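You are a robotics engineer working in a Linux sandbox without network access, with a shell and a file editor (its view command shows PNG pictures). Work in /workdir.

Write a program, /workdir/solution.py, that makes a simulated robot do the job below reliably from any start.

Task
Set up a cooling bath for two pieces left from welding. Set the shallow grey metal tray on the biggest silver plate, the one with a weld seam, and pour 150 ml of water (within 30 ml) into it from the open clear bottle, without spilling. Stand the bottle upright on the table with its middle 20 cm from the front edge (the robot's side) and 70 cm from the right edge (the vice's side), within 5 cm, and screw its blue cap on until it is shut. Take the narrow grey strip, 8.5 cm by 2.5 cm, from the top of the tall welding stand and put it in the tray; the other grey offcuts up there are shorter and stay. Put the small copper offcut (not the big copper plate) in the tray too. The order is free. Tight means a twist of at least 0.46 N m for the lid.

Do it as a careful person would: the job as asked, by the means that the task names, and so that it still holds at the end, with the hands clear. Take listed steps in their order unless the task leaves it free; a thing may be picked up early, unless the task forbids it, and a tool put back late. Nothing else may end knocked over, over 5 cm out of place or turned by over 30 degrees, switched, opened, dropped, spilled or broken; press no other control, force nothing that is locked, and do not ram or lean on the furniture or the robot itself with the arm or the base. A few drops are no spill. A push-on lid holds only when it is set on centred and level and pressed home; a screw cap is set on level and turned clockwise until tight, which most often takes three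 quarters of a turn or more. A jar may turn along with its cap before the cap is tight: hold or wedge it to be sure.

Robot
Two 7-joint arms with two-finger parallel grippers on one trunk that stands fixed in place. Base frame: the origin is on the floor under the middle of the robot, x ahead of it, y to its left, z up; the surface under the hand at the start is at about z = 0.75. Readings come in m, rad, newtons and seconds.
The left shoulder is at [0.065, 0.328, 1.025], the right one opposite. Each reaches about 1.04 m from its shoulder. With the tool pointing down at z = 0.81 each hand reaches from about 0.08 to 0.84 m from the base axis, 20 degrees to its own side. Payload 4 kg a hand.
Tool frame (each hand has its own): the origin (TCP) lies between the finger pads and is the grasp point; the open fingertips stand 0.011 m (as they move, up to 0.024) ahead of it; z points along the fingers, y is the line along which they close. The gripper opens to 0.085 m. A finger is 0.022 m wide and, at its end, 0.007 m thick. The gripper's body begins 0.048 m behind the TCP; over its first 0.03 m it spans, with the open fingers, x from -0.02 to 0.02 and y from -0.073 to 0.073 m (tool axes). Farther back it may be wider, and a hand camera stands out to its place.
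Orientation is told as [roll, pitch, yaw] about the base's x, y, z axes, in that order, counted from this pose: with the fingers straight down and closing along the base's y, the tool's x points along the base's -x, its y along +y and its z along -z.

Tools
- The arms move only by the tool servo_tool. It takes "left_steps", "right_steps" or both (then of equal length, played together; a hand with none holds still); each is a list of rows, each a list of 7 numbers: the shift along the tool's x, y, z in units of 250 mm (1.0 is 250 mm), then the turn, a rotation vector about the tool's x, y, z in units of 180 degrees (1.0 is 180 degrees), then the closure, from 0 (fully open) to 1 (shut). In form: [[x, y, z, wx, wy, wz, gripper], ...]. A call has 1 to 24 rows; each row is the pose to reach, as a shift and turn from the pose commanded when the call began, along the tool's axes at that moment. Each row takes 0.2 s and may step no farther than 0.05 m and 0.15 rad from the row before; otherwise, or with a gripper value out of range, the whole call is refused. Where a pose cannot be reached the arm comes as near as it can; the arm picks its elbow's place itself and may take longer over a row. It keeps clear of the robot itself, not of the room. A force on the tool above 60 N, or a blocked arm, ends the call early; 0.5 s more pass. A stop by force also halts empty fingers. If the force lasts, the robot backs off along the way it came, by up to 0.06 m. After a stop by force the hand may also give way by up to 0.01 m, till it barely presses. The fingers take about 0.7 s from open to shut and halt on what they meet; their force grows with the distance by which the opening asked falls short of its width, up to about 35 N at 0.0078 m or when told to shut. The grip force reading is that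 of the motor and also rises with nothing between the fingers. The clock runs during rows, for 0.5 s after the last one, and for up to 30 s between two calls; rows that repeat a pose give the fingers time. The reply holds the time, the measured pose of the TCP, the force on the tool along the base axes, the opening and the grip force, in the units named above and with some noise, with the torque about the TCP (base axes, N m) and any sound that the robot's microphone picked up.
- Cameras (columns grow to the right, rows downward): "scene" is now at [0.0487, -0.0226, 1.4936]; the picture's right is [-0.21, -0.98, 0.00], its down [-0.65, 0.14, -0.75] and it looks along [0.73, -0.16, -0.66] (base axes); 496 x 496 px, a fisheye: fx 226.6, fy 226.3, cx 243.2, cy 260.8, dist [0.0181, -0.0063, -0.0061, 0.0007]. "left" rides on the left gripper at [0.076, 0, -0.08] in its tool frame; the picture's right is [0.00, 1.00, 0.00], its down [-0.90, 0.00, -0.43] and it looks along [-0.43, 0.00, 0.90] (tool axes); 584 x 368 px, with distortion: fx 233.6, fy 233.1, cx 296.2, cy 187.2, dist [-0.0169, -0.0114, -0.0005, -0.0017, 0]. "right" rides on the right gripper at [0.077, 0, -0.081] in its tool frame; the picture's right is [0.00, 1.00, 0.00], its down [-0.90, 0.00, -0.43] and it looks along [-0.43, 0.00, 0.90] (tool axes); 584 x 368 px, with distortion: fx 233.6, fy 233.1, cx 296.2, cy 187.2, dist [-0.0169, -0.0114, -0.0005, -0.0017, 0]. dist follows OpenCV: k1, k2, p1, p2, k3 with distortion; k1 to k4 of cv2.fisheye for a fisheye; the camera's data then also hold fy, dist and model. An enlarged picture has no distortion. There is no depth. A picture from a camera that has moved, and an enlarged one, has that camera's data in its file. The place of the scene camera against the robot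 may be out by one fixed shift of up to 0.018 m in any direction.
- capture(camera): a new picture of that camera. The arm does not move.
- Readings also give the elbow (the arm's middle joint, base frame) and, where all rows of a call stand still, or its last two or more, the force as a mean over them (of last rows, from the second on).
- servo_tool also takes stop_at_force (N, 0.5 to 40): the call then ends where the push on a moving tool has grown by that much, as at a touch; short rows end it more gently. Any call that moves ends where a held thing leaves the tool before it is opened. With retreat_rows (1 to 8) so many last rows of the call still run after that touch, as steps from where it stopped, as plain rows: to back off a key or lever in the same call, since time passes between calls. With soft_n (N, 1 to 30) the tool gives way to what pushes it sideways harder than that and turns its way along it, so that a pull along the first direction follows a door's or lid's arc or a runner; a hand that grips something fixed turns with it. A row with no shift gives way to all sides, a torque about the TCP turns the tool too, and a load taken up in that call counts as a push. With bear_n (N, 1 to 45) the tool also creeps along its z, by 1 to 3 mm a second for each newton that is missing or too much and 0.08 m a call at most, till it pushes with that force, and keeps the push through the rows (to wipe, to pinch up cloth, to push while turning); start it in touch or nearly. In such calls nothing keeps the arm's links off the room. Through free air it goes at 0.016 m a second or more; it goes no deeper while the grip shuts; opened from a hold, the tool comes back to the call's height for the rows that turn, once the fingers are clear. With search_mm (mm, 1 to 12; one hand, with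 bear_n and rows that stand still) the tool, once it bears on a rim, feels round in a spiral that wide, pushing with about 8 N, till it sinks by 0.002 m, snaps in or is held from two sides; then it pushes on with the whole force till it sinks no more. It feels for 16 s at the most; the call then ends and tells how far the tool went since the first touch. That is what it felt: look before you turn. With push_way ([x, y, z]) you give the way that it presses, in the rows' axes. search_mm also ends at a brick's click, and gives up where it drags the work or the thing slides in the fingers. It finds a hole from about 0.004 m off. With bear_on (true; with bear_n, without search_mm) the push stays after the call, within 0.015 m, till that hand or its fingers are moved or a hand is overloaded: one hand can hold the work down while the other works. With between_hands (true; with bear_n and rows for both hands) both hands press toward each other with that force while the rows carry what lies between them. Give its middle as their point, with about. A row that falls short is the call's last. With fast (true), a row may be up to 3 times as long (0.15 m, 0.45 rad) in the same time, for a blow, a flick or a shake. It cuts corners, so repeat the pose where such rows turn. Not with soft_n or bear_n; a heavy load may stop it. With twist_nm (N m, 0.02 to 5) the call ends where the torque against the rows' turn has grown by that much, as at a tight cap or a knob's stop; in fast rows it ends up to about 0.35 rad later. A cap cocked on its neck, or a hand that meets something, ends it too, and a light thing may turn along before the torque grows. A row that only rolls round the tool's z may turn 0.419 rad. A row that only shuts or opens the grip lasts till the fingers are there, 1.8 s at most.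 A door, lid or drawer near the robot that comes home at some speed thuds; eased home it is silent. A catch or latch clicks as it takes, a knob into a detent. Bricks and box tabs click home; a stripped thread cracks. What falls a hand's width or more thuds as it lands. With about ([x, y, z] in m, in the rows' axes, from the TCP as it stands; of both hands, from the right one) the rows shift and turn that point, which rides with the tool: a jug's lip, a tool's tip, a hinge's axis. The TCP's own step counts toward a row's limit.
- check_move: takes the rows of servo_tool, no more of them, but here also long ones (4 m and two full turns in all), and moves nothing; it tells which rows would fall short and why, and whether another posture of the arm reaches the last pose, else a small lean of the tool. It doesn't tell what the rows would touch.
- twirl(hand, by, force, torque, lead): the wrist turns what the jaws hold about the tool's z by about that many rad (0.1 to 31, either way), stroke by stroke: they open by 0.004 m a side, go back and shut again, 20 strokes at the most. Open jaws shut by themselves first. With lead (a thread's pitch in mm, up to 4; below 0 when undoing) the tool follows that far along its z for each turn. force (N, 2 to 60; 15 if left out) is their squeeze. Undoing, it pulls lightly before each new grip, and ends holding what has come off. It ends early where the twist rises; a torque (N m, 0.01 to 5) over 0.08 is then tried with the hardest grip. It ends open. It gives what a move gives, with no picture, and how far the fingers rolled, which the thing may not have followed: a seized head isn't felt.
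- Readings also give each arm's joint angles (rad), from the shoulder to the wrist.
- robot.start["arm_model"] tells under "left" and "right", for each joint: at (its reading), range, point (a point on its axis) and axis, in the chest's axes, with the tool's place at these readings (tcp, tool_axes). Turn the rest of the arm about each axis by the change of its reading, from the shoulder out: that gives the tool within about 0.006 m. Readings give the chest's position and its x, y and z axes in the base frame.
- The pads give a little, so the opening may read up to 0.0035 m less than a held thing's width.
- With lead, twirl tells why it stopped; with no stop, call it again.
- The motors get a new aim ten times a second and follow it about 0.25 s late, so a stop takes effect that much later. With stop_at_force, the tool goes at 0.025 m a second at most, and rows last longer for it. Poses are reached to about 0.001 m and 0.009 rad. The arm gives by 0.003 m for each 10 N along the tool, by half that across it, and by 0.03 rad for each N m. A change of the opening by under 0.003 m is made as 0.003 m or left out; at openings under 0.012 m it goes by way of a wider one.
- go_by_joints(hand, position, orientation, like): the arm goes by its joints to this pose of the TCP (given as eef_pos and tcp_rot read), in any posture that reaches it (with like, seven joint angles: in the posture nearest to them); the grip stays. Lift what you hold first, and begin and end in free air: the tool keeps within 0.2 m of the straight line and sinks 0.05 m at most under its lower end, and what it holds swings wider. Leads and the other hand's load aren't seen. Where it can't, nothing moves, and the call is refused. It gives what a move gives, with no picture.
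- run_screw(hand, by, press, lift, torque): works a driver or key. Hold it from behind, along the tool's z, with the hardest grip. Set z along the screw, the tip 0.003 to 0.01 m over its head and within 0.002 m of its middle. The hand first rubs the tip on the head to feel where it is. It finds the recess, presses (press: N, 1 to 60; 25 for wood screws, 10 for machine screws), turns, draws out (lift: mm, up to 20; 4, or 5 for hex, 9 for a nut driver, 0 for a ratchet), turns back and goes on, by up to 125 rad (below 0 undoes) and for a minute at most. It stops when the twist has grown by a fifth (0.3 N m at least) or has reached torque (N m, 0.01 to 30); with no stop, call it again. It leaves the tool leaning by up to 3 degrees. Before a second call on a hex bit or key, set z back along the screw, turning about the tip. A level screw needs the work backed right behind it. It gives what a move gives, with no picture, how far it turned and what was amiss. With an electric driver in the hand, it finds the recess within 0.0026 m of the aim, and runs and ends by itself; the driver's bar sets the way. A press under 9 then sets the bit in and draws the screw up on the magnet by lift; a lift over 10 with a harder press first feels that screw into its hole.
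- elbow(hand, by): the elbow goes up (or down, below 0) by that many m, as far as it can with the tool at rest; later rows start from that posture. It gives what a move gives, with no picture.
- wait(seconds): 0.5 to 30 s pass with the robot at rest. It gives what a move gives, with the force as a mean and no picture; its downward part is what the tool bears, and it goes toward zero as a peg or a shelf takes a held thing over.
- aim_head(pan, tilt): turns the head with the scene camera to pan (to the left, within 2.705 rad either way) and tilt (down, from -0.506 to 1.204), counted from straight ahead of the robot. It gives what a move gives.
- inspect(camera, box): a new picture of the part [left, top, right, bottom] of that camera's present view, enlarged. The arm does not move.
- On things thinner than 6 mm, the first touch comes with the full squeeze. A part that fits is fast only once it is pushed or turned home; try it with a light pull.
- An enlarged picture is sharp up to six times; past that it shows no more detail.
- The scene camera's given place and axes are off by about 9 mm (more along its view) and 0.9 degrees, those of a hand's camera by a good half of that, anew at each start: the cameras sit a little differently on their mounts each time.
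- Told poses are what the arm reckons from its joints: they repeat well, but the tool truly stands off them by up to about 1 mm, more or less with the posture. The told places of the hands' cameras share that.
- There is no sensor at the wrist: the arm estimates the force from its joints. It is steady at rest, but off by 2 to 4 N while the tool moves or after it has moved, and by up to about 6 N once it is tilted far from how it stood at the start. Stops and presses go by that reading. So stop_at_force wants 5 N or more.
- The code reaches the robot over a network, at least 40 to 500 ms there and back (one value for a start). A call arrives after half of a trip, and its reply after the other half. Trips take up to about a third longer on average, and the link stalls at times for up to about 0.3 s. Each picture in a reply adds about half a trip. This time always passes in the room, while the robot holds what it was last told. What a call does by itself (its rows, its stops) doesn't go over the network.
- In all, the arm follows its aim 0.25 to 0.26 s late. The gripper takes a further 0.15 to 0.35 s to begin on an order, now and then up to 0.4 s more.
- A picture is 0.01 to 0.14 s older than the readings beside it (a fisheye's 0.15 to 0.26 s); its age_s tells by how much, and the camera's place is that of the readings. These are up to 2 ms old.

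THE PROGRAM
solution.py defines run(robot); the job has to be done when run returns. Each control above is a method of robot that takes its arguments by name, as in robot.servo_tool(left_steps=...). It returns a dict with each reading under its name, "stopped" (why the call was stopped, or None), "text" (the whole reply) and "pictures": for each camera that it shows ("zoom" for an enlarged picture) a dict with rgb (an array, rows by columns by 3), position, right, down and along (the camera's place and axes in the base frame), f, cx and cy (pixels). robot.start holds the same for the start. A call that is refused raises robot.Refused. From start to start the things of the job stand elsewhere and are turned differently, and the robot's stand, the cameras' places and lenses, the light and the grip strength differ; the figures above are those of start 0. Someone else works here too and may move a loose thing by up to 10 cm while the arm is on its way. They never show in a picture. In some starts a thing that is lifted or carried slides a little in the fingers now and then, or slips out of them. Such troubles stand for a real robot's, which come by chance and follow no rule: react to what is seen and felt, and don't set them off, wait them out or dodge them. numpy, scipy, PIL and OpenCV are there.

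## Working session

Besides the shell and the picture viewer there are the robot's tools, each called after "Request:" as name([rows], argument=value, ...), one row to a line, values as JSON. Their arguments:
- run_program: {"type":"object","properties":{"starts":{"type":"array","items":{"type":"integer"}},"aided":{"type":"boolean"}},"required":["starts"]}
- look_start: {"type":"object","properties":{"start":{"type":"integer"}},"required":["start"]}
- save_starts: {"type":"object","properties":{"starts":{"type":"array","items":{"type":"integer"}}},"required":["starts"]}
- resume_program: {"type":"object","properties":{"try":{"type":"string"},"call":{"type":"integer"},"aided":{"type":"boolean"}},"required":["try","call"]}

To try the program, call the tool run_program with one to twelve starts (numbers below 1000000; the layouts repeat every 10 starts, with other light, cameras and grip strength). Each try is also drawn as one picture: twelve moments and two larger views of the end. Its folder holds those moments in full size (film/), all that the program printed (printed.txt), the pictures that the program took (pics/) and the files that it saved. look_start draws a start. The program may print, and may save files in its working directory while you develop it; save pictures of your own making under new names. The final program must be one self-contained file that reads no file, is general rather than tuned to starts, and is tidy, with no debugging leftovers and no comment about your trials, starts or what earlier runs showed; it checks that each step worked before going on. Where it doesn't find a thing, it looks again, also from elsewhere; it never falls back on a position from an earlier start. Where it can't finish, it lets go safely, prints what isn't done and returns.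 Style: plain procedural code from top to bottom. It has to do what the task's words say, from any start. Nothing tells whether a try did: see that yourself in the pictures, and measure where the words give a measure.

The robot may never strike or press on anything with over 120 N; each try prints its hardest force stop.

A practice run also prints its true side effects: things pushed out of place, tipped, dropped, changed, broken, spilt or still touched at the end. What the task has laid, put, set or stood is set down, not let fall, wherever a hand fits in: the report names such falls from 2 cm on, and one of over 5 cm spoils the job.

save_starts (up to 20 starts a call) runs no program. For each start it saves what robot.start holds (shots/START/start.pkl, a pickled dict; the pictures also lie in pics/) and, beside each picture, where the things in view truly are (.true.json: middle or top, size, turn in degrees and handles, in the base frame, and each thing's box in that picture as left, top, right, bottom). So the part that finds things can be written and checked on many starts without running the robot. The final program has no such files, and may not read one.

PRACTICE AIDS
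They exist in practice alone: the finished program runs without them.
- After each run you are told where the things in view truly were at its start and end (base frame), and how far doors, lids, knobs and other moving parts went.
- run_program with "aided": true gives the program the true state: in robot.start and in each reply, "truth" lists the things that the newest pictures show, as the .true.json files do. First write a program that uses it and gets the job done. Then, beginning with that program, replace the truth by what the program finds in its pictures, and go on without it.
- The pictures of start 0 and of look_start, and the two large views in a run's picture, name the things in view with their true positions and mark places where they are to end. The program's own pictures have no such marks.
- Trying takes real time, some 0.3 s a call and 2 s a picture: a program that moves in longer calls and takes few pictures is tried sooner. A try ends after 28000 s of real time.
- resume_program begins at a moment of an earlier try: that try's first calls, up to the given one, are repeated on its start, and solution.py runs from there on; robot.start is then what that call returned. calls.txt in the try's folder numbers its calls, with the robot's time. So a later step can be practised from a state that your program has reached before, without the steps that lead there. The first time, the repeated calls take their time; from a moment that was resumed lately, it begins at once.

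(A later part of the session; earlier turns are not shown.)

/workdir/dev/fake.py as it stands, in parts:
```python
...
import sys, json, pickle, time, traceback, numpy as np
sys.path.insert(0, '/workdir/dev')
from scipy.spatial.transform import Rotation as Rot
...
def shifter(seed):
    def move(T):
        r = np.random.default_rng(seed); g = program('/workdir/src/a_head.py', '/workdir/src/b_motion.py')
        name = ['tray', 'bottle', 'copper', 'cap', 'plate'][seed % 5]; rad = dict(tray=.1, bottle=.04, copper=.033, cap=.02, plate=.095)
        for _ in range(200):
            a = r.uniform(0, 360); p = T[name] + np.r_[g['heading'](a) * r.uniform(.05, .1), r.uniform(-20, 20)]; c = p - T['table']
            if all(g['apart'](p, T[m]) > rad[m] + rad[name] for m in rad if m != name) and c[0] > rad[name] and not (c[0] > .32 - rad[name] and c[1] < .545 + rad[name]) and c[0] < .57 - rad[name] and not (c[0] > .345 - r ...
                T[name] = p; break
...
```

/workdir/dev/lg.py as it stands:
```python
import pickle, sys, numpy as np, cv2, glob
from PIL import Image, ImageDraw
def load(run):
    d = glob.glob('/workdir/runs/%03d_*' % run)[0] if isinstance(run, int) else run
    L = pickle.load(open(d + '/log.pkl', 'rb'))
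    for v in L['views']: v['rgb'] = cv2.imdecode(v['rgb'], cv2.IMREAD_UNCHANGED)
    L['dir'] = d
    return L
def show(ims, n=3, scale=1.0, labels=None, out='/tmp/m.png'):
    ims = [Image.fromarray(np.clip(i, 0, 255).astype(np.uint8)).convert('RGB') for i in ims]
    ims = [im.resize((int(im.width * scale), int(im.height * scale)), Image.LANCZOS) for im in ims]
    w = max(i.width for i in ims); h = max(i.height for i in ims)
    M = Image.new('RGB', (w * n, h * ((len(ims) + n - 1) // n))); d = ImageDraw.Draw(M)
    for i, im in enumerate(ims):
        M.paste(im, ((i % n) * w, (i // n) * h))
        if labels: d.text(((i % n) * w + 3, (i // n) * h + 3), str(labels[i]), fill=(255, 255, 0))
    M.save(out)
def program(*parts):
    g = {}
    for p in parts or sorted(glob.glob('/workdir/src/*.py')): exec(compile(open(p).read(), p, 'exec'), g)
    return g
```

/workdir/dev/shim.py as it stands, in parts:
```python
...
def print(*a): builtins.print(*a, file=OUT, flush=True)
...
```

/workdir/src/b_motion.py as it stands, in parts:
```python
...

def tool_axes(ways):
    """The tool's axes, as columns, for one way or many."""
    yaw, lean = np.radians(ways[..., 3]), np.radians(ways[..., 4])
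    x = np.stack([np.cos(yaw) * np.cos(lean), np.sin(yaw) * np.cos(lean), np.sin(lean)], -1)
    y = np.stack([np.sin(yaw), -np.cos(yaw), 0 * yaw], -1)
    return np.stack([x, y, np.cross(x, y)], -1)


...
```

Request:
run_program(starts=[10,11,12,13,14,15,16,17,18,19], aided=true)

```text
start 10: the program ran to its end; ended at 151 s after 93 calls; force stops 0; side effects: water bottle is still touched; copper offcut was let fall 4 cm into its place; picture: runs/010_start10/film.png
truly, at the start (base frame, m): sample tray middle [0.374, 0.015, 0.765], turned -153.0 degrees; welded sample plate middle [0.542, -0.24, 0.753], turned -111.0 degrees; water bottle middle [0.356, -0.188, 0.859], turned 102.0 degrees; welding table middle [0.947, -0.126, 0.375], turned -90.0 degrees; run-off strip middle [0.622, 0.297, 1.161], turned -90.0 degrees; copper offcut middle [0.233, -0.048, 0.752], turned -21.0 degrees; stainless shim middle [0.617, 0.375, 1.161], turned -76.0 degrees; air valve middle [0.44, 0.441, 0.814], turned to 0.0 degrees (shut 0.0, open 90.0); steel offcut middle [0.715, 0.307, 1.162], turned -86.0 degrees; lid middle [0.42, -0.32, 0.758], turned -90.0 degrees; jig lever middle [0.33, 0.551, 0.819], turned to 0.0 degrees (shut 0.0, open 90.0); steel offcut middle [0.775, 0.314, 1.161], turned -88.0 degrees; scouring pad middle [0.56, -0.39, 0.761]
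truly, at the end (base frame, m): sample tray middle [0.374, 0.015, 0.765], turned -152.0 degrees; welded sample plate middle [0.542, -0.24, 0.753], turned -111.0 degrees; water bottle middle [0.356, -0.188, 0.859], turned 102.0 degrees; welding table middle [0.947, -0.126, 0.375], turned -90.0 degrees; run-off strip middle [0.384, -0.005, 0.755], turned -63.0 degrees; copper offcut middle [0.321, 0.004, 0.77], turned -64.0 degrees; lid middle [0.42, -0.32, 0.758], turned -90.0 degrees; scouring pad middle [0.56, -0.39, 0.761]; 3 mm test coupon middle [0.6, -0.005, 0.751], turned -88.0 degrees; 3 mm test coupon middle [0.6, 0.065, 0.751], turned -93.0 degrees; steel block middle [0.66, -0.39, 0.775], turned -85.0 degrees; marker pen middle [0.54, -0.57, 0.759], turned -75.0 degrees; 1.5 mm test coupon middle [0.715, -0.005, 0.751], turned -91.0 degrees; 3 mm test coupon middle [0.6, 0.135, 0.751], turned -89.0 degrees; wire brush middle [0.785, -0.25, 0.77], turned -86.0 degrees; 1.5 mm test coupon middle [0.715, 0.065, 0.751], turned -87.0 degrees
truly, parts that move: air valve turns from 0 (shut) to 90 (open) degrees: 0 at the start, 0 to 0 on the way, 0 at the end; jig lever turns from 0 (shut) to 90 (open) degrees: 0 at the start, 0 to 0 on the way, 0 at the end; vice screw handle turns from 0 (shut) to 2448 (open) degrees: 0 at the start, 0 to 0 on the way, 0 at the end; vice jaw slides from 0 (shut) to 34 (open) mm: 0 at the start, 0 to 0 on the way, 0 at the end
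CRASH RuntimeError('there is no room for the bottle')

start 11: the program ran to its end; ended at 427 s after 194 calls; force stops 0; side effects: none; picture: runs/010_start11/film.png
truly, at the start (base frame, m): sample tray middle [0.331, 0.083, 0.765], turned 64.0 degrees; welded sample plate middle [0.695, -0.24, 0.753], turned 89.0 degrees; water bottle middle [0.39, -0.207, 0.859], turned -127.0 degrees; welding table middle [0.997, -0.126, 0.375], turned -90.0 degrees; run-off strip middle [0.672, 0.297, 1.161], turned -90.0 degrees; copper offcut middle [0.282, -0.067, 0.752], turned -12.0 degrees; stainless shim middle [0.667, 0.375, 1.161], turned -76.0 degrees; air valve middle [0.49, 0.441, 0.814], turned to 0.0 degrees (shut 0.0, open 90.0); jig lever middle [0.38, 0.551, 0.819], turned to 0.0 degrees (shut 0.0, open 90.0); lid middle [0.47, -0.32, 0.758], turned -90.0 degrees; steel offcut middle [0.765, 0.307, 1.162], turned -86.0 degrees; scouring pad middle [0.61, -0.39, 0.761]
truly, at the end (base frame, m): sample tray middle [0.696, -0.239, 0.771], turned 89.0 degrees; water bottle middle [0.451, -0.199, 0.859], turned -127.0 degrees; welding table middle [0.997, -0.126, 0.375], turned -90.0 degrees; lid middle [0.451, -0.199, 0.964], turned 51.0 degrees; 3 mm test coupon middle [0.65, -0.005, 0.751], turned -88.0 degrees; 3 mm test coupon middle [0.65, 0.065, 0.751], turned -93.0 degrees; marker pen middle [0.59, -0.57, 0.759], turned -75.0 degrees; scouring pad middle [0.61, -0.39, 0.761]; 3 mm test coupon middle [0.65, 0.135, 0.751], turned -89.0 degrees
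truly, parts that move: air valve turns from 0 (shut) to 90 (open) degrees: 0 at the start, 0 to 0 on the way, 0 at the end; jig lever turns from 0 (shut) to 90 (open) degrees: 0 at the start, 0 to 0 on the way, 0 at the end; vice screw handle turns from 0 (shut) to 2448 (open) degrees: 0 at the start, 0 to 0 on the way, 0 at the end; vice jaw slides from 0 (shut) to 34 (open) mm: 0 at the start, 0 to 0 on the way, 0 at the end

start 12: the program ran to its end; ended at 564 s after 288 calls; force stops 0; side effects: run off strip was dropped, not set down; run-off strip was let fall 11 cm into its place; picture: runs/010_start12/film.png
truly, at the start (base frame, m): sample tray middle [0.373, 0.271, 0.765], turned 2.0 degrees; welded sample plate middle [0.564, -0.179, 0.753], turned -3.0 degrees; water bottle middle [0.344, 0.033, 0.859], turned 4.0 degrees; welding table middle [0.947, -0.076, 0.375], turned -90.0 degrees; run-off strip middle [0.622, 0.347, 1.161], turned -90.0 degrees; copper offcut middle [0.319, -0.071, 0.752], turned -34.0 degrees; stainless shim middle [0.617, 0.425, 1.161], turned -76.0 degrees; steel offcut middle [0.715, 0.357, 1.162], turned -86.0 degrees; air valve middle [0.44, 0.491, 0.814], turned to 0.0 degrees (shut 0.0, open 90.0); lid middle [0.42, -0.27, 0.758], turned -90.0 degrees; steel offcut middle [0.775, 0.364, 1.161], turned -88.0 degrees; jig lever middle [0.33, 0.601, 0.819], turned to 0.0 degrees (shut 0.0, open 90.0); scouring pad middle [0.56, -0.34, 0.761]; marker pen middle [0.54, -0.52, 0.759], turned -75.0 degrees
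truly, at the end (base frame, m): sample tray middle [0.564, -0.179, 0.771], turned -3.0 degrees; welded sample plate middle [0.564, -0.179, 0.753], turned -3.0 degrees; water bottle middle [0.402, -0.151, 0.859], turned 9.0 degrees; welding table middle [0.947, -0.076, 0.375], turned -90.0 degrees; lid middle [0.305, -0.274, 0.758], turned -161.0 degrees; marker pen middle [0.54, -0.52, 0.759], turned -75.0 degrees; 3 mm test coupon middle [0.6, 0.045, 0.751], turned -88.0 degrees; 3 mm test coupon middle [0.6, 0.115, 0.751], turned -93.0 degrees; scouring pad middle [0.56, -0.34, 0.761]; vice screw handle middle [0.534, -0.779, 0.816], turned to 0.0 degrees (shut 0.0, open 2448.0); vice jaw middle [0.603, -0.76, 0.822], slid to 0.0 (shut 0.0, open 0.034); 3 mm test coupon middle [0.6, 0.185, 0.751], turned -89.0 degrees
truly, parts that move: air valve turns from 0 (shut) to 90 (open) degrees: 0 at the start, 0 to 0 on the way, 0 at the end; jig lever turns from 0 (shut) to 90 (open) degrees: 0 at the start, 0 to 0 on the way, 0 at the end; vice screw handle turns from 0 (shut) to 2448 (open) degrees: 0 at the start, 0 to 0 on the way, 0 at the end; vice jaw slides from 0 (shut) to 34 (open) mm: 0 at the start, 0 to 0 on the way, 0 at the end

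start 13: the program ran to its end; ended at 413 s after 199 calls; force stops 0; side effects: none; picture: runs/010_start13/film.png
truly, at the start (base frame, m): sample tray middle [0.284, 0.214, 0.765], turned -165.0 degrees; welded sample plate middle [0.649, -0.229, 0.753], turned 155.0 degrees; water bottle middle [0.408, -0.153, 0.859], turned 16.0 degrees; welding table middle [0.947, -0.176, 0.375], turned -90.0 degrees; run-off strip middle [0.622, 0.247, 1.161], turned -90.0 degrees; copper offcut middle [0.428, 0.072, 0.752], turned 59.0 degrees; stainless shim middle [0.617, 0.325, 1.161], turned -76.0 degrees; air valve middle [0.44, 0.391, 0.814], turned to 0.0 degrees (shut 0.0, open 90.0); steel offcut middle [0.715, 0.257, 1.162], turned -86.0 degrees; jig lever middle [0.33, 0.501, 0.819], turned to 0.0 degrees (shut 0.0, open 90.0); lid middle [0.42, -0.37, 0.758], turned -90.0 degrees; steel offcut middle [0.775, 0.264, 1.161], turned -88.0 degrees; scouring pad middle [0.56, -0.44, 0.761]
truly, at the end (base frame, m): sample tray middle [0.651, -0.229, 0.771], turned 155.0 degrees; welded sample plate middle [0.649, -0.229, 0.753], turned 155.0 degrees; water bottle middle [0.401, -0.249, 0.859], turned 10.0 degrees; welding table middle [0.947, -0.176, 0.375], turned -90.0 degrees; lid middle [0.326, -0.675, 0.758], turned 176.0 degrees; 3 mm test coupon middle [0.6, -0.055, 0.751], turned -88.0 degrees; scouring pad middle [0.56, -0.44, 0.761]; marker pen middle [0.54, -0.62, 0.759], turned -75.0 degrees; 3 mm test coupon middle [0.6, 0.015, 0.751], turned -93.0 degrees; steel block middle [0.66, -0.44, 0.775], turned -85.0 degrees; 3 mm test coupon middle [0.6, 0.085, 0.751], turned -89.0 degrees
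truly, parts that move: air valve turns from 0 (shut) to 90 (open) degrees: 0 at the start, 0 to 0 on the way, 0 at the end; jig lever turns from 0 (shut) to 90 (open) degrees: 0 at the start, 0 to 0 on the way, 0 at the end; vice screw handle turns from 0 (shut) to 2448 (open) degrees: 0 at the start, 0 to 0 on the way, 0 at the end; vice jaw slides from 0 (shut) to 34 (open) mm: 0 at the start, 0 to 0 on the way, 0 at the end

start 14: the program ran to its end; ended at 486 s after 219 calls; force stops 0; side effects: none; picture: runs/010_start14/film.png
truly, at the start (base frame, m): sample tray middle [0.271, 0.131, 0.765], turned 52.0 degrees; welded sample plate middle [0.673, -0.181, 0.753], turned 100.0 degrees; water bottle middle [0.243, -0.073, 0.859], turned 21.0 degrees; welding table middle [0.947, -0.126, 0.375], turned -90.0 degrees; run-off strip middle [0.622, 0.297, 1.161], turned -90.0 degrees; copper offcut middle [0.357, -0.322, 0.752], turned 9.0 degrees; stainless shim middle [0.617, 0.375, 1.161], turned -76.0 degrees; air valve middle [0.44, 0.441, 0.814], turned to 0.0 degrees (shut 0.0, open 90.0); steel offcut middle [0.715, 0.307, 1.162], turned -86.0 degrees; lid middle [0.42, -0.32, 0.758], turned -90.0 degrees; jig lever middle [0.33, 0.551, 0.819], turned to 0.0 degrees (shut 0.0, open 90.0); steel offcut middle [0.775, 0.314, 1.161], turned -88.0 degrees; scouring pad middle [0.56, -0.39, 0.761]
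truly, at the end (base frame, m): sample tray middle [0.674, -0.182, 0.771], turned 100.0 degrees; welded sample plate middle [0.673, -0.181, 0.753], turned 100.0 degrees; water bottle middle [0.401, -0.201, 0.859], turned 40.0 degrees; welding table middle [0.947, -0.126, 0.375], turned -90.0 degrees; lid middle [0.401, -0.201, 0.963], turned 107.0 degrees; marker pen middle [0.54, -0.57, 0.759], turned -75.0 degrees; 3 mm test coupon middle [0.6, -0.005, 0.751], turned -88.0 degrees; scouring pad middle [0.56, -0.39, 0.761]; 3 mm test coupon middle [0.6, 0.065, 0.751], turned -93.0 degrees; steel block middle [0.66, -0.39, 0.775], turned -85.0 degrees
truly, parts that move: air valve turns from 0 (shut) to 90 (open) degrees: 0 at the start, 0 to 0 on the way, 0 at the end; jig lever turns from 0 (shut) to 90 (open) degrees: 0 at the start, 0 to 0 on the way, 0 at the end; vice screw handle turns from 0 (shut) to 2448 (open) degrees: 0 at the start, 0 to 0 on the way, 0 at the end; vice jaw slides from 0 (shut) to 34 (open) mm: 0 at the start, 0 to 0 on the way, 0 at the end; locating dowel slides from 0 (shut) to 12 (open) mm: 0 at the start, 0 to 0 on the way, 0 at the end

start 15: the program ran to its end; ended at 393 s after 195 calls; force stops 0; side effects: none; picture: runs/010_start15/film.png
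truly, at the start (base frame, m): sample tray middle [0.287, 0.083, 0.765], turned 152.0 degrees; welded sample plate middle [0.652, -0.192, 0.753], turned 84.0 degrees; water bottle middle [0.459, -0.098, 0.859], turned -99.0 degrees; welding table middle [0.947, -0.176, 0.375], turned -90.0 degrees; run-off strip middle [0.622, 0.247, 1.161], turned -90.0 degrees; copper offcut middle [0.231, -0.152, 0.752], turned 24.0 degrees; stainless shim middle [0.617, 0.325, 1.161], turned -76.0 degrees; air valve middle [0.44, 0.391, 0.814], turned to 0.0 degrees (shut 0.0, open 90.0); steel offcut middle [0.715, 0.257, 1.162], turned -86.0 degrees; jig lever middle [0.33, 0.501, 0.819], turned to 0.0 degrees (shut 0.0, open 90.0); lid middle [0.42, -0.37, 0.758], turned -90.0 degrees; steel offcut middle [0.775, 0.264, 1.161], turned -88.0 degrees; scouring pad middle [0.56, -0.44, 0.761]
truly, at the end (base frame, m): sample tray middle [0.652, -0.192, 0.771], turned 84.0 degrees; welded sample plate middle [0.652, -0.192, 0.753], turned 84.0 degrees; water bottle middle [0.401, -0.247, 0.859], turned -111.0 degrees; welding table middle [0.947, -0.176, 0.375], turned -90.0 degrees; copper offcut middle [0.649, -0.219, 0.762], turned -97.0 degrees; lid middle [0.401, -0.247, 0.963], turned 54.0 degrees; 3 mm test coupon middle [0.6, -0.055, 0.751], turned -88.0 degrees; scouring pad middle [0.56, -0.44, 0.761]; marker pen middle [0.54, -0.62, 0.759], turned -75.0 degrees; 3 mm test coupon middle [0.6, 0.015, 0.751], turned -93.0 degrees; steel block middle [0.66, -0.44, 0.775], turned -85.0 degrees; 3 mm test coupon middle [0.6, 0.085, 0.751], turned -89.0 degrees
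truly, parts that move: air valve turns from 0 (shut) to 90 (open) degrees: 0 at the start, 0 to 0 on the way, 0 at the end; jig lever turns from 0 (shut) to 90 (open) degrees: 0 at the start, 0 to 0 on the way, 0 at the end; vice screw handle turns from 0 (shut) to 2448 (open) degrees: 0 at the start, 0 to 0 on the way, 0 at the end; vice jaw slides from 0 (shut) to 34 (open) mm: 0 at the start, 0 to 0 on the way, 0 at the end

start 16: the program ran to its end; ended at 454 s after 226 calls; force stops 0; side effects: none; picture: runs/010_start16/film.png
truly, at the start (base frame, m): sample tray middle [0.425, 0.283, 0.765], turned 17.0 degrees; welded sample plate middle [0.651, -0.136, 0.753], turned 83.0 degrees; water bottle middle [0.452, -0.023, 0.859], turned 168.0 degrees; welding table middle [0.947, -0.076, 0.375], turned -90.0 degrees; run-off strip middle [0.622, 0.347, 1.161], turned -90.0 degrees; copper offcut middle [0.263, -0.108, 0.752], turned -178.0 degrees; stainless shim middle [0.617, 0.425, 1.161], turned -76.0 degrees; steel offcut middle [0.715, 0.357, 1.162], turned -86.0 degrees; air valve middle [0.44, 0.491, 0.814], turned to 0.0 degrees (shut 0.0, open 90.0); lid middle [0.42, -0.27, 0.758], turned -90.0 degrees; steel offcut middle [0.775, 0.364, 1.161], turned -88.0 degrees; jig lever middle [0.33, 0.601, 0.819], turned to 0.0 degrees (shut 0.0, open 90.0); scouring pad middle [0.56, -0.34, 0.761]; marker pen middle [0.54, -0.52, 0.759], turned -75.0 degrees
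truly, at the end (base frame, m): sample tray middle [0.651, -0.136, 0.771], turned -97.0 degrees; welded sample plate middle [0.651, -0.136, 0.753], turned 82.0 degrees; water bottle middle [0.399, -0.149, 0.859], turned 161.0 degrees; welding table middle [0.947, -0.076, 0.375], turned -90.0 degrees; lid middle [0.399, -0.149, 0.964], turned 53.0 degrees; marker pen middle [0.54, -0.52, 0.759], turned -75.0 degrees; 3 mm test coupon middle [0.6, 0.045, 0.751], turned -88.0 degrees; 3 mm test coupon middle [0.6, 0.115, 0.751], turned -93.0 degrees; scouring pad middle [0.56, -0.34, 0.761]; vice screw handle middle [0.534, -0.779, 0.816], turned to 0.0 degrees (shut 0.0, open 2448.0); vice jaw middle [0.603, -0.76, 0.822], slid to 0.0 (shut 0.0, open 0.034); 3 mm test coupon middle [0.6, 0.185, 0.751], turned -89.0 degrees
truly, parts that move: air valve turns from 0 (shut) to 90 (open) degrees: 0 at the start, 0 to 0 on the way, 0 at the end; jig lever turns from 0 (shut) to 90 (open) degrees: 0 at the start, 0 to 0 on the way, 0 at the end; vice screw handle turns from 0 (shut) to 2448 (open) degrees: 0 at the start, 0 to 0 on the way, 0 at the end; vice jaw slides from 0 (shut) to 34 (open) mm: 0 at the start, 0 to 0 on the way, 0 at the end

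start 17: the program ran to its end; ended at 466 s after 204 calls; force stops 0; side effects: none; picture: runs/010_start17/film.png
truly, at the start (base frame, m): sample tray middle [0.39, 0.253, 0.765], turned -31.0 degrees; welded sample plate middle [0.609, -0.144, 0.753], turned 29.0 degrees; water bottle middle [0.442, -0.023, 0.859], turned -8.0 degrees; welding table middle [0.997, -0.126, 0.375], turned -90.0 degrees; run-off strip middle [0.672, 0.297, 1.161], turned -90.0 degrees; copper offcut middle [0.276, -0.237, 0.752], turned -54.0 degrees; stainless shim middle [0.667, 0.375, 1.161], turned -76.0 degrees; air valve middle [0.49, 0.441, 0.814], turned to 0.0 degrees (shut 0.0, open 90.0); jig lever middle [0.38, 0.551, 0.819], turned to 0.0 degrees (shut 0.0, open 90.0); lid middle [0.47, -0.32, 0.758], turned -90.0 degrees; steel offcut middle [0.765, 0.307, 1.162], turned -86.0 degrees; scouring pad middle [0.61, -0.39, 0.761]
truly, at the end (base frame, m): sample tray middle [0.609, -0.145, 0.771], turned 29.0 degrees; welded sample plate middle [0.609, -0.144, 0.753], turned 29.0 degrees; water bottle middle [0.449, -0.2, 0.859], turned -4.0 degrees; welding table middle [0.997, -0.126, 0.375], turned -90.0 degrees; lid middle [0.449, -0.2, 0.964], turned -49.0 degrees; 3 mm test coupon middle [0.65, -0.005, 0.751], turned -88.0 degrees; 3 mm test coupon middle [0.65, 0.065, 0.751], turned -93.0 degrees; marker pen middle [0.59, -0.57, 0.759], turned -75.0 degrees; scouring pad middle [0.61, -0.39, 0.761]; 3 mm test coupon middle [0.65, 0.135, 0.751], turned -89.0 degrees
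truly, parts that move: air valve turns from 0 (shut) to 90 (open) degrees: 0 at the start, 0 to 0 on the way, 0 at the end; jig lever turns from 0 (shut) to 90 (open) degrees: 0 at the start, 0 to 0 on the way, 0 at the end; vice screw handle turns from 0 (shut) to 2448 (open) degrees: 0 at the start, 0 to 0 on the way, 0 at the end; vice jaw slides from 0 (shut) to 34 (open) mm: 0 at the start, 0 to 0 on the way, 0 at the end

start 18: the program ran to its end; ended at 269 s after 139 calls; force stops 0; side effects: none; picture: runs/010_start18/film.png
truly, at the start (base frame, m): sample tray middle [0.316, 0.179, 0.765], turned 126.0 degrees; welded sample plate middle [0.529, -0.193, 0.753], turned -89.0 degrees; water bottle middle [0.265, -0.069, 0.859], turned -24.0 degrees; welding table middle [0.947, -0.076, 0.375], turned -90.0 degrees; run-off strip middle [0.622, 0.347, 1.161], turned -90.0 degrees; copper offcut middle [0.227, -0.166, 0.752], turned -142.0 degrees; stainless shim middle [0.617, 0.425, 1.161], turned -76.0 degrees; steel offcut middle [0.715, 0.357, 1.162], turned -86.0 degrees; air valve middle [0.44, 0.491, 0.814], turned to 0.0 degrees (shut 0.0, open 90.0); lid middle [0.42, -0.27, 0.758], turned -90.0 degrees; steel offcut middle [0.775, 0.364, 1.161], turned -88.0 degrees; jig lever middle [0.33, 0.601, 0.819], turned to 0.0 degrees (shut 0.0, open 90.0); scouring pad middle [0.56, -0.34, 0.761]; marker pen middle [0.54, -0.52, 0.759], turned -75.0 degrees
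truly, at the end (base frame, m): sample tray middle [0.53, -0.194, 0.771], turned 91.0 degrees; welded sample plate middle [0.529, -0.193, 0.753], turned -89.0 degrees; water bottle middle [0.265, -0.069, 0.859], turned -24.0 degrees; welding table middle [0.947, -0.076, 0.375], turned -90.0 degrees; run-off strip middle [0.531, -0.223, 0.761], turned -89.0 degrees; copper offcut middle [0.532, -0.166, 0.762], turned 91.0 degrees; lid middle [0.42, -0.27, 0.758], turned -90.0 degrees; marker pen middle [0.54, -0.52, 0.759], turned -75.0 degrees; 3 mm test coupon middle [0.6, 0.045, 0.751], turned -88.0 degrees; 3 mm test coupon middle [0.6, 0.115, 0.751], turned -93.0 degrees; 3 mm test coupon middle [0.6, 0.185, 0.751], turned -89.0 degrees; scouring pad middle [0.56, -0.34, 0.761]; vice screw handle middle [0.534, -0.779, 0.816], turned to 0.0 degrees (shut 0.0, open 2448.0); vice jaw middle [0.603, -0.76, 0.822], slid to 0.0 (shut 0.0, open 0.034)
truly, parts that move: air valve turns from 0 (shut) to 90 (open) degrees: 0 at the start, 0 to 0 on the way, 0 at the end; jig lever turns from 0 (shut) to 90 (open) degrees: 0 at the start, 0 to 0 on the way, 0 at the end; vice screw handle turns from 0 (shut) to 2448 (open) degrees: 0 at the start, 0 to 0 on the way, 0 at the end; vice jaw slides from 0 (shut) to 34 (open) mm: 0 at the start, 0 to 0 on the way, 0 at the end
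CRASH RuntimeError('the left hand did not get where it was sent')

start 19: the program ran to its end; ended at 530 s after 228 calls; force stops 0; side effects: none; picture: runs/010_start19/film.png
truly, at the start (base frame, m): sample tray middle [0.34, 0.175, 0.765], turned 133.0 degrees; welded sample plate middle [0.663, -0.213, 0.753], turned -173.0 degrees; water bottle middle [0.452, -0.018, 0.859], turned -56.0 degrees; welding table middle [0.997, -0.126, 0.375], turned -90.0 degrees; run-off strip middle [0.672, 0.297, 1.161], turned -90.0 degrees; copper offcut middle [0.308, -0.143, 0.752], turned -90.0 degrees; stainless shim middle [0.667, 0.375, 1.161], turned -76.0 degrees; air valve middle [0.49, 0.441, 0.814], turned to 0.0 degrees (shut 0.0, open 90.0); jig lever middle [0.38, 0.551, 0.819], turned to 0.0 degrees (shut 0.0, open 90.0); lid middle [0.47, -0.32, 0.758], turned -90.0 degrees; steel offcut middle [0.765, 0.307, 1.162], turned -86.0 degrees; scouring pad middle [0.61, -0.39, 0.761]
truly, at the end (base frame, m): sample tray middle [0.663, -0.212, 0.771], turned 7.0 degrees; welded sample plate middle [0.663, -0.213, 0.753], turned -173.0 degrees; water bottle middle [0.451, -0.203, 0.859], turned -51.0 degrees; welding table middle [0.997, -0.126, 0.375], turned -90.0 degrees; lid middle [0.451, -0.203, 0.963], turned 105.0 degrees; 3 mm test coupon middle [0.65, -0.005, 0.751], turned -88.0 degrees; marker pen middle [0.59, -0.57, 0.759], turned -75.0 degrees; 3 mm test coupon middle [0.65, 0.065, 0.751], turned -93.0 degrees; scouring pad middle [0.61, -0.39, 0.761]
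truly, parts that move: air valve turns from 0 (shut) to 90 (open) degrees: 0 at the start, 0 to 0 on the way, 0 at the end; jig lever turns from 0 (shut) to 90 (open) degrees: 0 at the start, 0 to 0 on the way, 0 at the end; vice screw handle turns from 0 (shut) to 2448 (open) degrees: 0 at the start, 0 to 0 on the way, 0 at the end; vice jaw slides from 0 (shut) to 34 (open) mm: 0 at the start, 0 to 0 on the way, 0 at the end
```

```bash
cd /workdir; cat > dev/ev.sh <<'E'
#!/bin/sh
# condensed log: $1 folder, $2 first line pattern, $3 lines
grep -n -A$3 -m1 "$2" $1/log.txt | sed -e 's/ q \[[^]]*\]//' -e 's/^[0-9]*[-:]//' -e 's/ ez [0-9.]*//' -e 's/stopped in row \([0-9]*\) ([a-z ]*)/STOP\1/' -e 's/the force on the tool changed.*/force/' | cut -c1-130
E
chmod +x dev/ev.sh; for s in 10 11 12 13 14 15 16 17 18 19; do echo "$s: $(grep '>>' runs/010_start$s/log.txt | awk '{printf "%s ", $2}' | sed 's/survey find_strip_on_stand //') left-tool: $(grep -c 'left the tool' runs/010_start$s/log.txt)"; done; for s in 10 12 13 14 15 16 17 18 19; do echo == $s; grep -B3 -A1 'left the tool' runs/010_start$s/log.txt | sed -e 's/ q \[[^]]*\]//' -e 's/ ez [0-9.]*//' | cut -c1-120 | grep -v '^--' | head -12; done
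```

```text
10: fetch_piece lay_in_tray fetch_piece lay_in_tray search move_bottle_aside take_bottle name, name,  left-tool: 1
11: fetch_piece lay_in_tray fetch_piece lay_in_tray move_tray set_tray_down take_bottle pour stand_bottle screw_cap_on seat_cap leave_bottle  left-tool: 0
12: fetch_piece lay_in_tray find_strip_on_stand fetch_piece lay_in_tray move_tray set_tray_down set_tray_down take_bottle pour stand_bottle screw_cap_on seat_cap leave_bottle  left-tool: 2
13: fetch_piece lay_in_tray fetch_piece lay_in_tray move_tray set_tray_down take_bottle pour stand_bottle screw_cap_on seat_cap leave_bottle  left-tool: 0
14: fetch_piece lay_in_tray fetch_piece lay_in_tray search lay_in_tray move_tray set_tray_down take_bottle pour stand_bottle screw_cap_on seat_cap leave_bottle  left-tool: 1
15: fetch_piece lay_in_tray fetch_piece lay_in_tray move_tray set_tray_down take_bottle pour stand_bottle screw_cap_on seat_cap leave_bottle  left-tool: 0
16: fetch_piece lay_in_tray fetch_piece lay_in_tray move_tray set_tray_down take_bottle pour stand_bottle screw_cap_on seat_cap leave_bottle  left-tool: 0
17: fetch_piece lay_in_tray fetch_piece lay_in_tray move_tray set_tray_down take_bottle pour stand_bottle screw_cap_on seat_cap leave_bottle  left-tool: 0
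18: fetch_piece lay_in_tray fetch_piece lay_in_tray move_tray set_tray_down take_bottle name,  left-tool: 0
19: fetch_piece lay_in_tray fetch_piece lay_in_tray search lay_in_tray search move_tray set_tray_down take_bottle pour stand_bottle screw_cap_on seat_cap leave_bottle  left-tool: 2
== 10
   truth 113.2 copper [0.234, -0.047, 0.801] -21.0 0
68 113.2 servo l 8 [0.233, -0.048, 0.8234] [-110.9    0.3] w 0.026 Fz -0.9  
   truth 115.7 copper [0.321, 0.004, 0.77] -64.0 27
70 115.7 servo l 12 [0.3387, 0.0181, 0.8298] [-145.3    0. ] w 0.0 Fz 2.1 stopped in row 9 (left hand): the held thing l
71 117.3 servo l 1 [0.3385, 0.0181, 0.8301] [-1.452e+02 -1.000e-01] w 0.0381 Fz 1.9  
== 12
   truth 146.7 strip [0.46, 0.285, 1.21] -90.0 1
120 146.7 servo l 12 [0.436, 0.2847, 1.2354] [-0.2 20. ] w 0.0256 Fz -0.3  
   truth 151.4 strip [0.401, 0.253, 0.757] 36.0 177
122 151.4 servo l 24 [0.4048, 0.2958, 0.8666] [-79.6  19.9] w 0.0 Fz 0.2 stopped in row 21 (left hand): the held thing l
   truth 152.8 strip [0.401, 0.253, 0.755] 36.0 180
>> set_tray_down ['right', 270]
   truth 211.8 strip [0.4, 0.253, 0.755] 36.0 180
   truth 211.8 copper [0.344, 0.269, 0.756] 2.0 0
163 211.8 servo r 6 [0.3744, 0.2072, 0.8195] [ 1.8 -0. ] w 0.0 Fz -0.1 stopped in row 6 (right hand): the held thing lef
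165 213.1 servo r 1 [0.3744, 0.2071, 0.8195] [ 1.8 -0. ] w 0.0199 Fz -0.2  
== 13
== 14
66 116.7 servo r 1 [0.3583, -0.3216, 0.774] [99.4 -0.1] w 0.026 Fz 3.0  
>> lay_in_tray ['right', 'copper']
   truth 118.8 copper [0.356, -0.322, 0.752] 17.0 0
67 118.8 servo r 8 [0.3577, -0.322, 0.8214] [99.4 -0.2] w 0.0 Fz -1.2 stopped in row 8 (right hand): the held thing left
68 120.3 servo r 1 [0.3575, -0.322, 0.8215] [99.4 -0.1] w 0.038 Fz -1.0  
== 15
== 16
== 17
== 18
== 19
65 119.9 servo l 1 [0.3075, -0.143, 0.7726] [-1.802e+02  1.000e-01] w 0.0392 Fz 1.0  
66 121.3 servo l 1 [0.3078, -0.143, 0.7739] [-1.802e+02  1.000e-01] w 0.026 Fz 1.0  
>> lay_in_tray ['left', 'copper']
67 123.5 servo l 8 [0.3078, -0.1428, 0.8236] [-1.802e+02  1.000e-01] w 0.0 Fz -0.8 stopped in row 8 (left hand): the hel
68 125.0 servo l 1 [0.3078, -0.1428, 0.8236] [-1.802e+02  1.000e-01] w 0.0379 Fz -1.0  
   truth 167.4 copper [0.359, 0.154, 0.806] -47.0 0
90 167.4 servo l 19 [0.3588, 0.1544, 0.8272] [-1.37e+02 -1.00e-01] w 0.026 Fz 0.1  
   truth 169.9 copper [0.359, 0.154, 0.756] -48.0 0
93 169.9 servo l 4 [0.3583, 0.1546, 0.7908] [-1.37e+02 -1.00e-01] w 0.0 Fz 0.2 stopped in row 4 (left hand): the held th
94 172.0 servo l 11 [0.3588, 0.154, 0.7815] [-137.    0.] w 0.0 Fz 1.0 stopped in row 7 (left hand): the force on the to
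```

```bash
cd /workdir; dev/ev.sh runs/010_start12 ">> fetch_piece" 36; echo ...; dev/ev.sh runs/010_start12 ">> set_tray_down" 6;  echo ...; dev/ev.sh runs/010_start12 ">> screw_cap_on" 30; echo ...13; dev/ev.sh runs/010_start13 ">> screw_cap_on" 26
```

```text
>> fetch_piece ['strip']
33 59.9 servo l 1 [0.5156, 0.2985, 1.2854] [20.3 38.4] w 0.034 Fz 0.0  
34 61.3 servo l 4 [0.5857, 0.346, 1.2628] [-0.4 19.8] w 0.0343 Fz 0.8  
37 62.7 servo l 2 [0.6063, 0.3477, 1.2203] [ 0.2 19.9] w 0.034 Fz -0.1  
38 64.5 servo l 6 [0.6065, 0.3467, 1.1918] [ 0.2 20. ] w 0.034 Fz 0.0  
39 66.3 servo l 6 [0.606, 0.3471, 1.1851] [-0.2 20.6] w 0.0343 Fz 5.6  
40 68.0 servo l 1 [0.6058, 0.3471, 1.1852] [-0.1 20.6] w 0.0379 Fz -0.5  
41 69.6 servo l 5 [0.5866, 0.3469, 1.2571] [-0.1 19.7] w 0.0379 Fz -0.6  
44 70.8 servo l 1 [0.5867, 0.3469, 1.2564] [-0.1 19.7] w 0.034 Fz 0.3  
45 71.6 servo l 1 [0.5777, 0.3469, 1.2625] [-0.1 19.7] w 0.034 Fz -0.5  
48 72.9 servo l 2 [0.5979, 0.3471, 1.2215] [-0.1 20.2] w 0.034 Fz 0.5  
49 74.6 servo l 6 [0.5977, 0.3472, 1.1916] [ 0.4 20.2] w 0.034 Fz 0.0  
50 76.4 servo l 6 [0.5983, 0.3471, 1.1849] [-0.1 20.1] w 0.034 Fz 4.9  
51 78.1 servo l 1 [0.5983, 0.347, 1.1849] [-0.1 20.1] w 0.0379 Fz -0.6  
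52 79.7 servo l 5 [0.5785, 0.3471, 1.2581] [-0.1 19.7] w 0.0379 Fz -1.5  
55 81.2 servo l 1 [0.5787, 0.347, 1.2581] [-0.1 19.6] w 0.034 Fz -1.6  
56 82.0 servo l 1 [0.5959, 0.3467, 1.261] [-0.1 20.1] w 0.0343 Fz -0.2  
59 83.3 servo l 2 [0.6158, 0.347, 1.2231] [ 0.3 20.1] w 0.0343 Fz 1.1  
60 85.3 servo l 7 [0.6162, 0.3474, 1.191] [-0.1 20. ] w 0.034 Fz 1.3  
61 87.1 servo l 6 [0.615, 0.3473, 1.1852] [-0.1 20.3] w 0.0343 Fz 6.0  
62 88.8 servo l 1 [0.6148, 0.347, 1.1853] [-0.1 20.3] w 0.0379 Fz 0.8  
63 90.4 servo l 5 [0.5965, 0.3474, 1.2571] [-0.1 19.9] w 0.0384 Fz -1.6  
66 91.9 servo l 1 [0.5968, 0.3473, 1.257] [-0.1 19.3] w 0.0343 Fz -1.4  
67 92.6 servo l 1 [0.5871, 0.3461, 1.2613] [ 0.4 20. ] w 0.0343 Fz -0.8  
70 93.9 servo l 2 [0.6055, 0.3476, 1.2226] [-0.1 20. ] w 0.0343 Fz -1.5  
71 95.9 servo l 7 [0.6058, 0.3471, 1.1916] [-0.1 20.1] w 0.0343 Fz 0.2  
72 97.7 servo l 6 [0.6057, 0.3469, 1.1849] [-0.1 20.4] w 0.0343 Fz 5.2  
73 99.4 servo l 1 [0.6057, 0.3469, 1.185] [-0.1 20.4] w 0.0384 Fz 0.3  
74 101.0 servo l 5 [0.5875, 0.3468, 1.2575] [-0.1 19.9] w 0.0384 Fz -1.2  
77 102.2 servo l 1 [0.5875, 0.3467, 1.2575] [-0.1 19.9] w 0.0343 Fz -0.8  
78 103.0 servo l 1 [0.5779, 0.3476, 1.2613] [ 0.4 19.8] w 0.0343 Fz 0.1  
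81 104.3 servo l 2 [0.5978, 0.346, 1.2216] [-0.1 19.8] w 0.0343 Fz -0.8  
82 106.0 servo l 6 [0.5978, 0.3471, 1.1924] [-0.1 20.3] w 0.0343 Fz 0.0  
83 107.8 servo l 6 [0.5979, 0.3469, 1.1849] [-0.1 20.3] w 0.0343 Fz 5.0  
84 109.5 servo l 1 [0.5978, 0.3469, 1.1849] [-0.1 20.3] w 0.0384 Fz -0.2  
85 111.1 servo l 5 [0.5783, 0.3475, 1.2576] [-0.1 19.9] w 0.0384 Fz -0.9  
88 112.4 servo l 1 [0.5784, 0.3472, 1.2575] [-0.1 19.9] w 0.0343 Fz -0.8  
...
>> set_tray_down ['right', 270]
   truth 211.8 strip [0.4, 0.253, 0.755] 36.0 180
   truth 211.8 copper [0.344, 0.269, 0.756] 2.0 0
163 211.8 servo r 6 [0.3744, 0.2072, 0.8195] [ 1.8 -0. ] w 0.0 Fz -0.1 STOP6: the held thing left the tool; the commanded  
165 213.1 servo r 1 [0.3744, 0.2071, 0.8195] [ 1.8 -0. ] w 0.0199 Fz -0.2  
166 214.7 servo r 5 [0.354, 0.2063, 0.895] [1.8 0.2] w 0.0199 Fz -0.4  
171 216.8 servo r 1 [0.3541, 0.2063, 0.8942] [1.8 0.1] w 0.0248 Fz -0.6  
...
>> screw_cap_on []
259 402.2 servo r 1 [0.3816, -0.4986, 1.1017] [ 0.3 -0. ] w 0.0548 Fz 1.0  
260 406.1 servo r 14 [0.4101, -0.2528, 0.851] [-59.7   0. ] w 0.0548 Fz 0.5  
263 407.5 servo r 2 [0.4202, -0.2703, 0.8012] [-60.2   0.1] w 0.0548 Fz 1.2  
264 409.1 servo r 5 [0.4189, -0.2694, 0.7764] [-60.2   0.1] w 0.0548 Fz -1.0  
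265 410.9 servo r 1 [0.4194, -0.2694, 0.7767] [-60.2   0.1] w 0.0372 Fz 0.1  
   truth 412.5 cap [0.421, -0.27, 0.787] -89.0 0
266 412.5 servo r 5 [0.4206, -0.2699, 0.8058] [-60.2  -0.1] w 0.0372 Fz -1.0  
>> seat_cap []
   truth 418.4 cap [0.413, -0.335, 1.017] -31.0 0
267 418.4 servo r 24 [0.4115, -0.3354, 1.0281] [-5.3  0. ] w 0.0367 Fz 0.8  
   truth 423.1 cap [0.4, -0.184, 1.021] 64.0 0
268 423.1 servo r 21 [0.3998, -0.1854, 1.0287] [90.1  0.2] w 0.0367 Fz 0.7  
   truth 429.0 cap [0.337, -0.156, 1.02] -23.0 0
270 429.0 servo r 24 [0.3361, -0.1567, 1.0276] [2.9 0.3] w 0.0367 Fz 0.9  
   truth 430.6 cap [0.367, -0.143, 1.02] -36.0 0
271 430.6 servo r 4 [0.3663, -0.1434, 1.0277] [-9.6  0.1] w 0.0367 Fz -0.9  
   truth 432.3 cap [0.402, -0.146, 0.997] -36.0 0
273 432.3 servo r 5 [0.4005, -0.1467, 1.004] [-10.1   0. ] w 0.0367 Fz 0.1  
   truth 433.4 cap [0.401, -0.148, 0.983] -36.0 0
275 433.4 servo r 2 [0.4001, -0.1481, 0.9907] [-10.    0.3] w 0.0367 Fz 4.4  
276 434.6 servo r 11 [0.4008, -0.1481, 0.9902] [-10.1   0. ] w 0.0367 Fz 0.8 STOP4: force
277 436.1 servo r 11 [0.4009, -0.1477, 0.9903] [-10.    0.5] w 0.0367 Fz 1.0 STOP4: force
cap touch 0.01529999999999987
278 437.4 servo r 4 [0.4008, -0.1479, 0.9903] [-10.    0.3] w 0.0367 Fz 7.8  
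   truth 439.2 cap [0.401, -0.148, 0.98] -79.0 0
279 439.2 servo r 6 [0.4003, -0.148, 0.9878] [-53.3   0.2] w 0.0367 Fz 0.6  
   truth 500.4 cap [0.409, -0.147, 0.97] -64.0 37
280 500.4 twirl r 0 [0.4013, -0.1454, 0.9881] [-21.8  -0.3] w 0.0548 Fz 0.8  ['fingers rolled: 12.008', 'strokes: 5']
   truth 550.3 cap [0.305, -0.274, 0.758] -161.0 0
281 550.3 twirl r 0 [0.403, -0.1481, 0.993] [30.7  0.4] w 0.0 Fz -0.9 the grip shut on nothing ['heard: thud', 'fingers rolled: 2.
...13
>> screw_cap_on []
170 336.7 servo r 1 [0.3815, -0.4998, 1.1009] [ 0.  -0.2] w 0.055 Fz 0.6  
171 340.4 servo r 14 [0.4099, -0.3518, 0.8506] [-60.1  -0.3] w 0.055 Fz -0.6  
174 342.0 servo r 2 [0.4201, -0.3708, 0.8017] [-60.    0.2] w 0.055 Fz -0.3  
175 344.0 servo r 6 [0.4207, -0.3696, 0.7768] [-59.9   0.4] w 0.055 Fz -0.6  
176 345.4 servo r 1 [0.4199, -0.3703, 0.7768] [-60.    0.2] w 0.0371 Fz -0.6  
   truth 347.1 cap [0.42, -0.37, 0.788] -90.0 0
177 347.1 servo r 5 [0.4205, -0.3704, 0.8066] [-60.    0.2] w 0.0371 Fz 0.1  
>> seat_cap []
   truth 353.1 cap [0.412, -0.434, 1.003] -32.0 0
178 353.1 servo r 24 [0.4128, -0.434, 1.0271] [-5.4 -0.1] w 0.0371 Fz 0.8  
   truth 358.0 cap [0.402, -0.285, 1.004] 64.0 0
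179 358.0 servo r 21 [0.4021, -0.284, 1.0279] [90. -0.] w 0.0371 Fz -1.3  
   truth 364.2 cap [0.336, -0.257, 1.004] -23.0 0
181 364.2 servo r 24 [0.3366, -0.2565, 1.0278] [2.7 0.3] w 0.0371 Fz -1.3  
   truth 365.7 cap [0.366, -0.244, 1.004] -36.0 0
182 365.7 servo r 4 [0.3667, -0.2437, 1.028] [-9.8  0.1] w 0.0371 Fz 1.1  
   truth 367.7 cap [0.4, -0.244, 0.979] -36.0 0
184 367.7 servo r 5 [0.4006, -0.244, 1.0037] [-10.2   0. ] w 0.0371 Fz 0.2  
   truth 368.9 cap [0.401, -0.244, 0.983] -36.0 0
186 368.9 servo r 1 [0.402, -0.2441, 1.007] [-10.3   0. ] w 0.0371 Fz 0.1  
   truth 370.8 cap [0.402, -0.244, 0.977] -36.0 0
187 370.8 servo r 11 [0.4022, -0.2436, 1.0011] [-9.8 -0. ] w 0.0371 Fz 0.7 STOP6: force
188 372.4 servo r 8 [0.4024, -0.2437, 1.001] [-9.8 -0. ] w 0.0371 Fz 1.1 STOP4: force
cap touch 0.008299999999999752
189 373.9 servo r 4 [0.4024, -0.2438, 1.0009] [-9.9  0. ] w 0.0371 Fz 6.0  
190 375.8 servo r 6 [0.4016, -0.2441, 1.0008] [-53.4  -0.2] w 0.0371 Fz 5.5  
```

```bash
cd /workdir; cat > dev/slides.py <<'E'
import sys,re,glob,numpy as np
sys.path.insert(0,'/workdir/dev')
from lg import program
g=program('/workdir/src/a_head.py','/workdir/src/b_motion.py')
def slides(d):
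    f=d+'/log.txt'
    import os
    if not os.path.exists(f): f=d+'/printed.txt'
    pend=[]; last={}; out=[]
    for l in open(f):
        m=re.match(r'\s+truth (\S+) (\w+) \[(.*)\] (\S+) (\S+)',l)
        if m: pend.append((m[2],np.array(eval(m[3])),float(m[4]),float(m[5]))); continue
        m=re.match(r'(\d+) (\S+) (\w+) ([lr]) (\d+) \[(.*?)\] \[(.*?)\] w (\S+)',l)
        if not m: continue
        p=np.array(eval(m[6])); yl=[float(x) for x in m[7].split()]; w=float(m[8]); R=g['tool_axes'](np.r_[p,yl])
        for n,c,yaw,tilt in pend:
            want={'strip':.026,'copper':.026,'cap':.037,'tray':.003,'bottle':.078}.get(n,9)
            if abs(w-want)<.0025 and np.linalg.norm(c-p)<.09:
                if n=='bottle' and tilt>12: continue
                o=np.r_[(c-p)@R*1000,tilt]
                if n not in last or np.abs(o-last[n]).max()>2.6: out.append('%s %s%s'%(m[1],n if n not in last else '->',np.round(o).astype(int).tolist())); last[n]=o
            elif w<.001 and n in last: out.append('%s %s LOST'%(m[1],n)); last.pop(n)
            elif n not in last or np.linalg.norm(c-p)>.15: out.append('%s %s FREE %s'%(m[1],n,c.tolist())) if w>.01 and np.linalg.norm(c-p)>.1 else None
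        pend=[]
    return out
for d in sys.argv[1:]: print(d[5:],' '.join(slides(d)).replace(', ',','))
E
python dev/slides.py runs/008* runs/009_start[03] runs/010*
```

```text
008_start1 45 strip[6,0,29,0] 48 ->[6,-1,31,3] 53 ->[7,0,30,0] 72 copper[0,0,22,0] 93 tray[0,63,20,1] 95 ->[0,63,25,1] 120 bottle[-8,0,4,0] 163 cap[1,-1,19,0]
009_start0 44 strip[7,0,30,0] 48 ->[6,1,30,3] 53 ->[6,1,30,0] 73 copper[-1,0,23,0] 94 tray[-1,-63,20,0] 119 bottle[15,-1,0,1] 165 cap[0,0,19,0]
009_start3 45 strip[7,0,30,0] 73 copper[0,0,23,0] 95 tray[1,-64,20,1] 121 bottle[14,0,0,0] 167 cap[0,0,19,1]
010_start10 42 strip[7,0,29,0] 43 ->[7,0,30,3] 50 ->[7,0,30,0] 68 copper[-1,-1,22,0] 70 copper LOST
010_start11 42 strip[7,0,29,0] 66 copper[0,0,22,0] 87 tray[1,64,20,1] 111 bottle[14,0,-1,0] 175 cap[0,0,18,0]
010_start12 119 strip[14,0,32,1] 122 strip LOST 123 strip FREE [0.401,0.253,0.755] 140 copper[-9,1,22,0] 163 copper LOST 178 tray[0,-64,20,1] 202 bottle[15,-1,1,0] 224 ->[11,0,-2,2] 266 cap[0,0,19,0] 267 ->[1,-1,11,0] 268 ->[1,0,8,0] 281 cap LOST
010_start13 42 strip[6,0,30,0] 67 copper[0,0,23,0] 88 tray[1,-64,19,0] 90 ->[1,-63,27,2] 113 bottle[14,0,-1,0] 154 ->[6,0,-5,3] 177 cap[-1,0,19,0] 178 ->[-1,0,24,0] 191 cap LOST
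010_start14 42 strip[6,0,29,0] 86 copper[0,0,22,0] 107 tray[-1,63,19,1] 110 ->[-1,64,25,1] 132 bottle[-2,-1,3,0] 176 ->[-7,-1,2,2] 192 bottle FREE [0.401,-0.198,0.86] 199 cap[-1,0,19,1] 200 ->[-2,0,16,0]
010_start15 42 strip[7,0,29,0] 67 copper[-1,0,22,0] 88 tray[0,-63,21,1] 112 bottle[15,0,0,0] 176 cap[-1,1,18,0]
010_start16 53 strip[14,0,32,0] 96 copper[14,1,22,0] 119 tray[0,80,19,1] 143 bottle[15,0,0,0] 207 cap[0,-1,18,0]
010_start17 53 strip[14,0,32,1] 77 copper[0,1,22,0] 99 tray[-1,-63,19,1] 122 bottle[14,2,0,0] 187 cap[1,0,18,0]
010_start18 42 strip[6,0,29,0] 98 copper[-15,-1,21,0] 121 tray[0,-63,19,1]
010_start19 42 strip[6,0,28,0] 88 copper[0,0,22,0] 93 copper LOST 114 tray[0,64,20,1] 138 bottle[14,-1,1,0] 140 ->[10,0,1,2] 181 ->[4,0,0,3] 194 ->[-1,0,0,5] 206 cap[0,-1,18,0] 220 cap LOST 226 cap FREE [0.451,-0.203,0.963]
```

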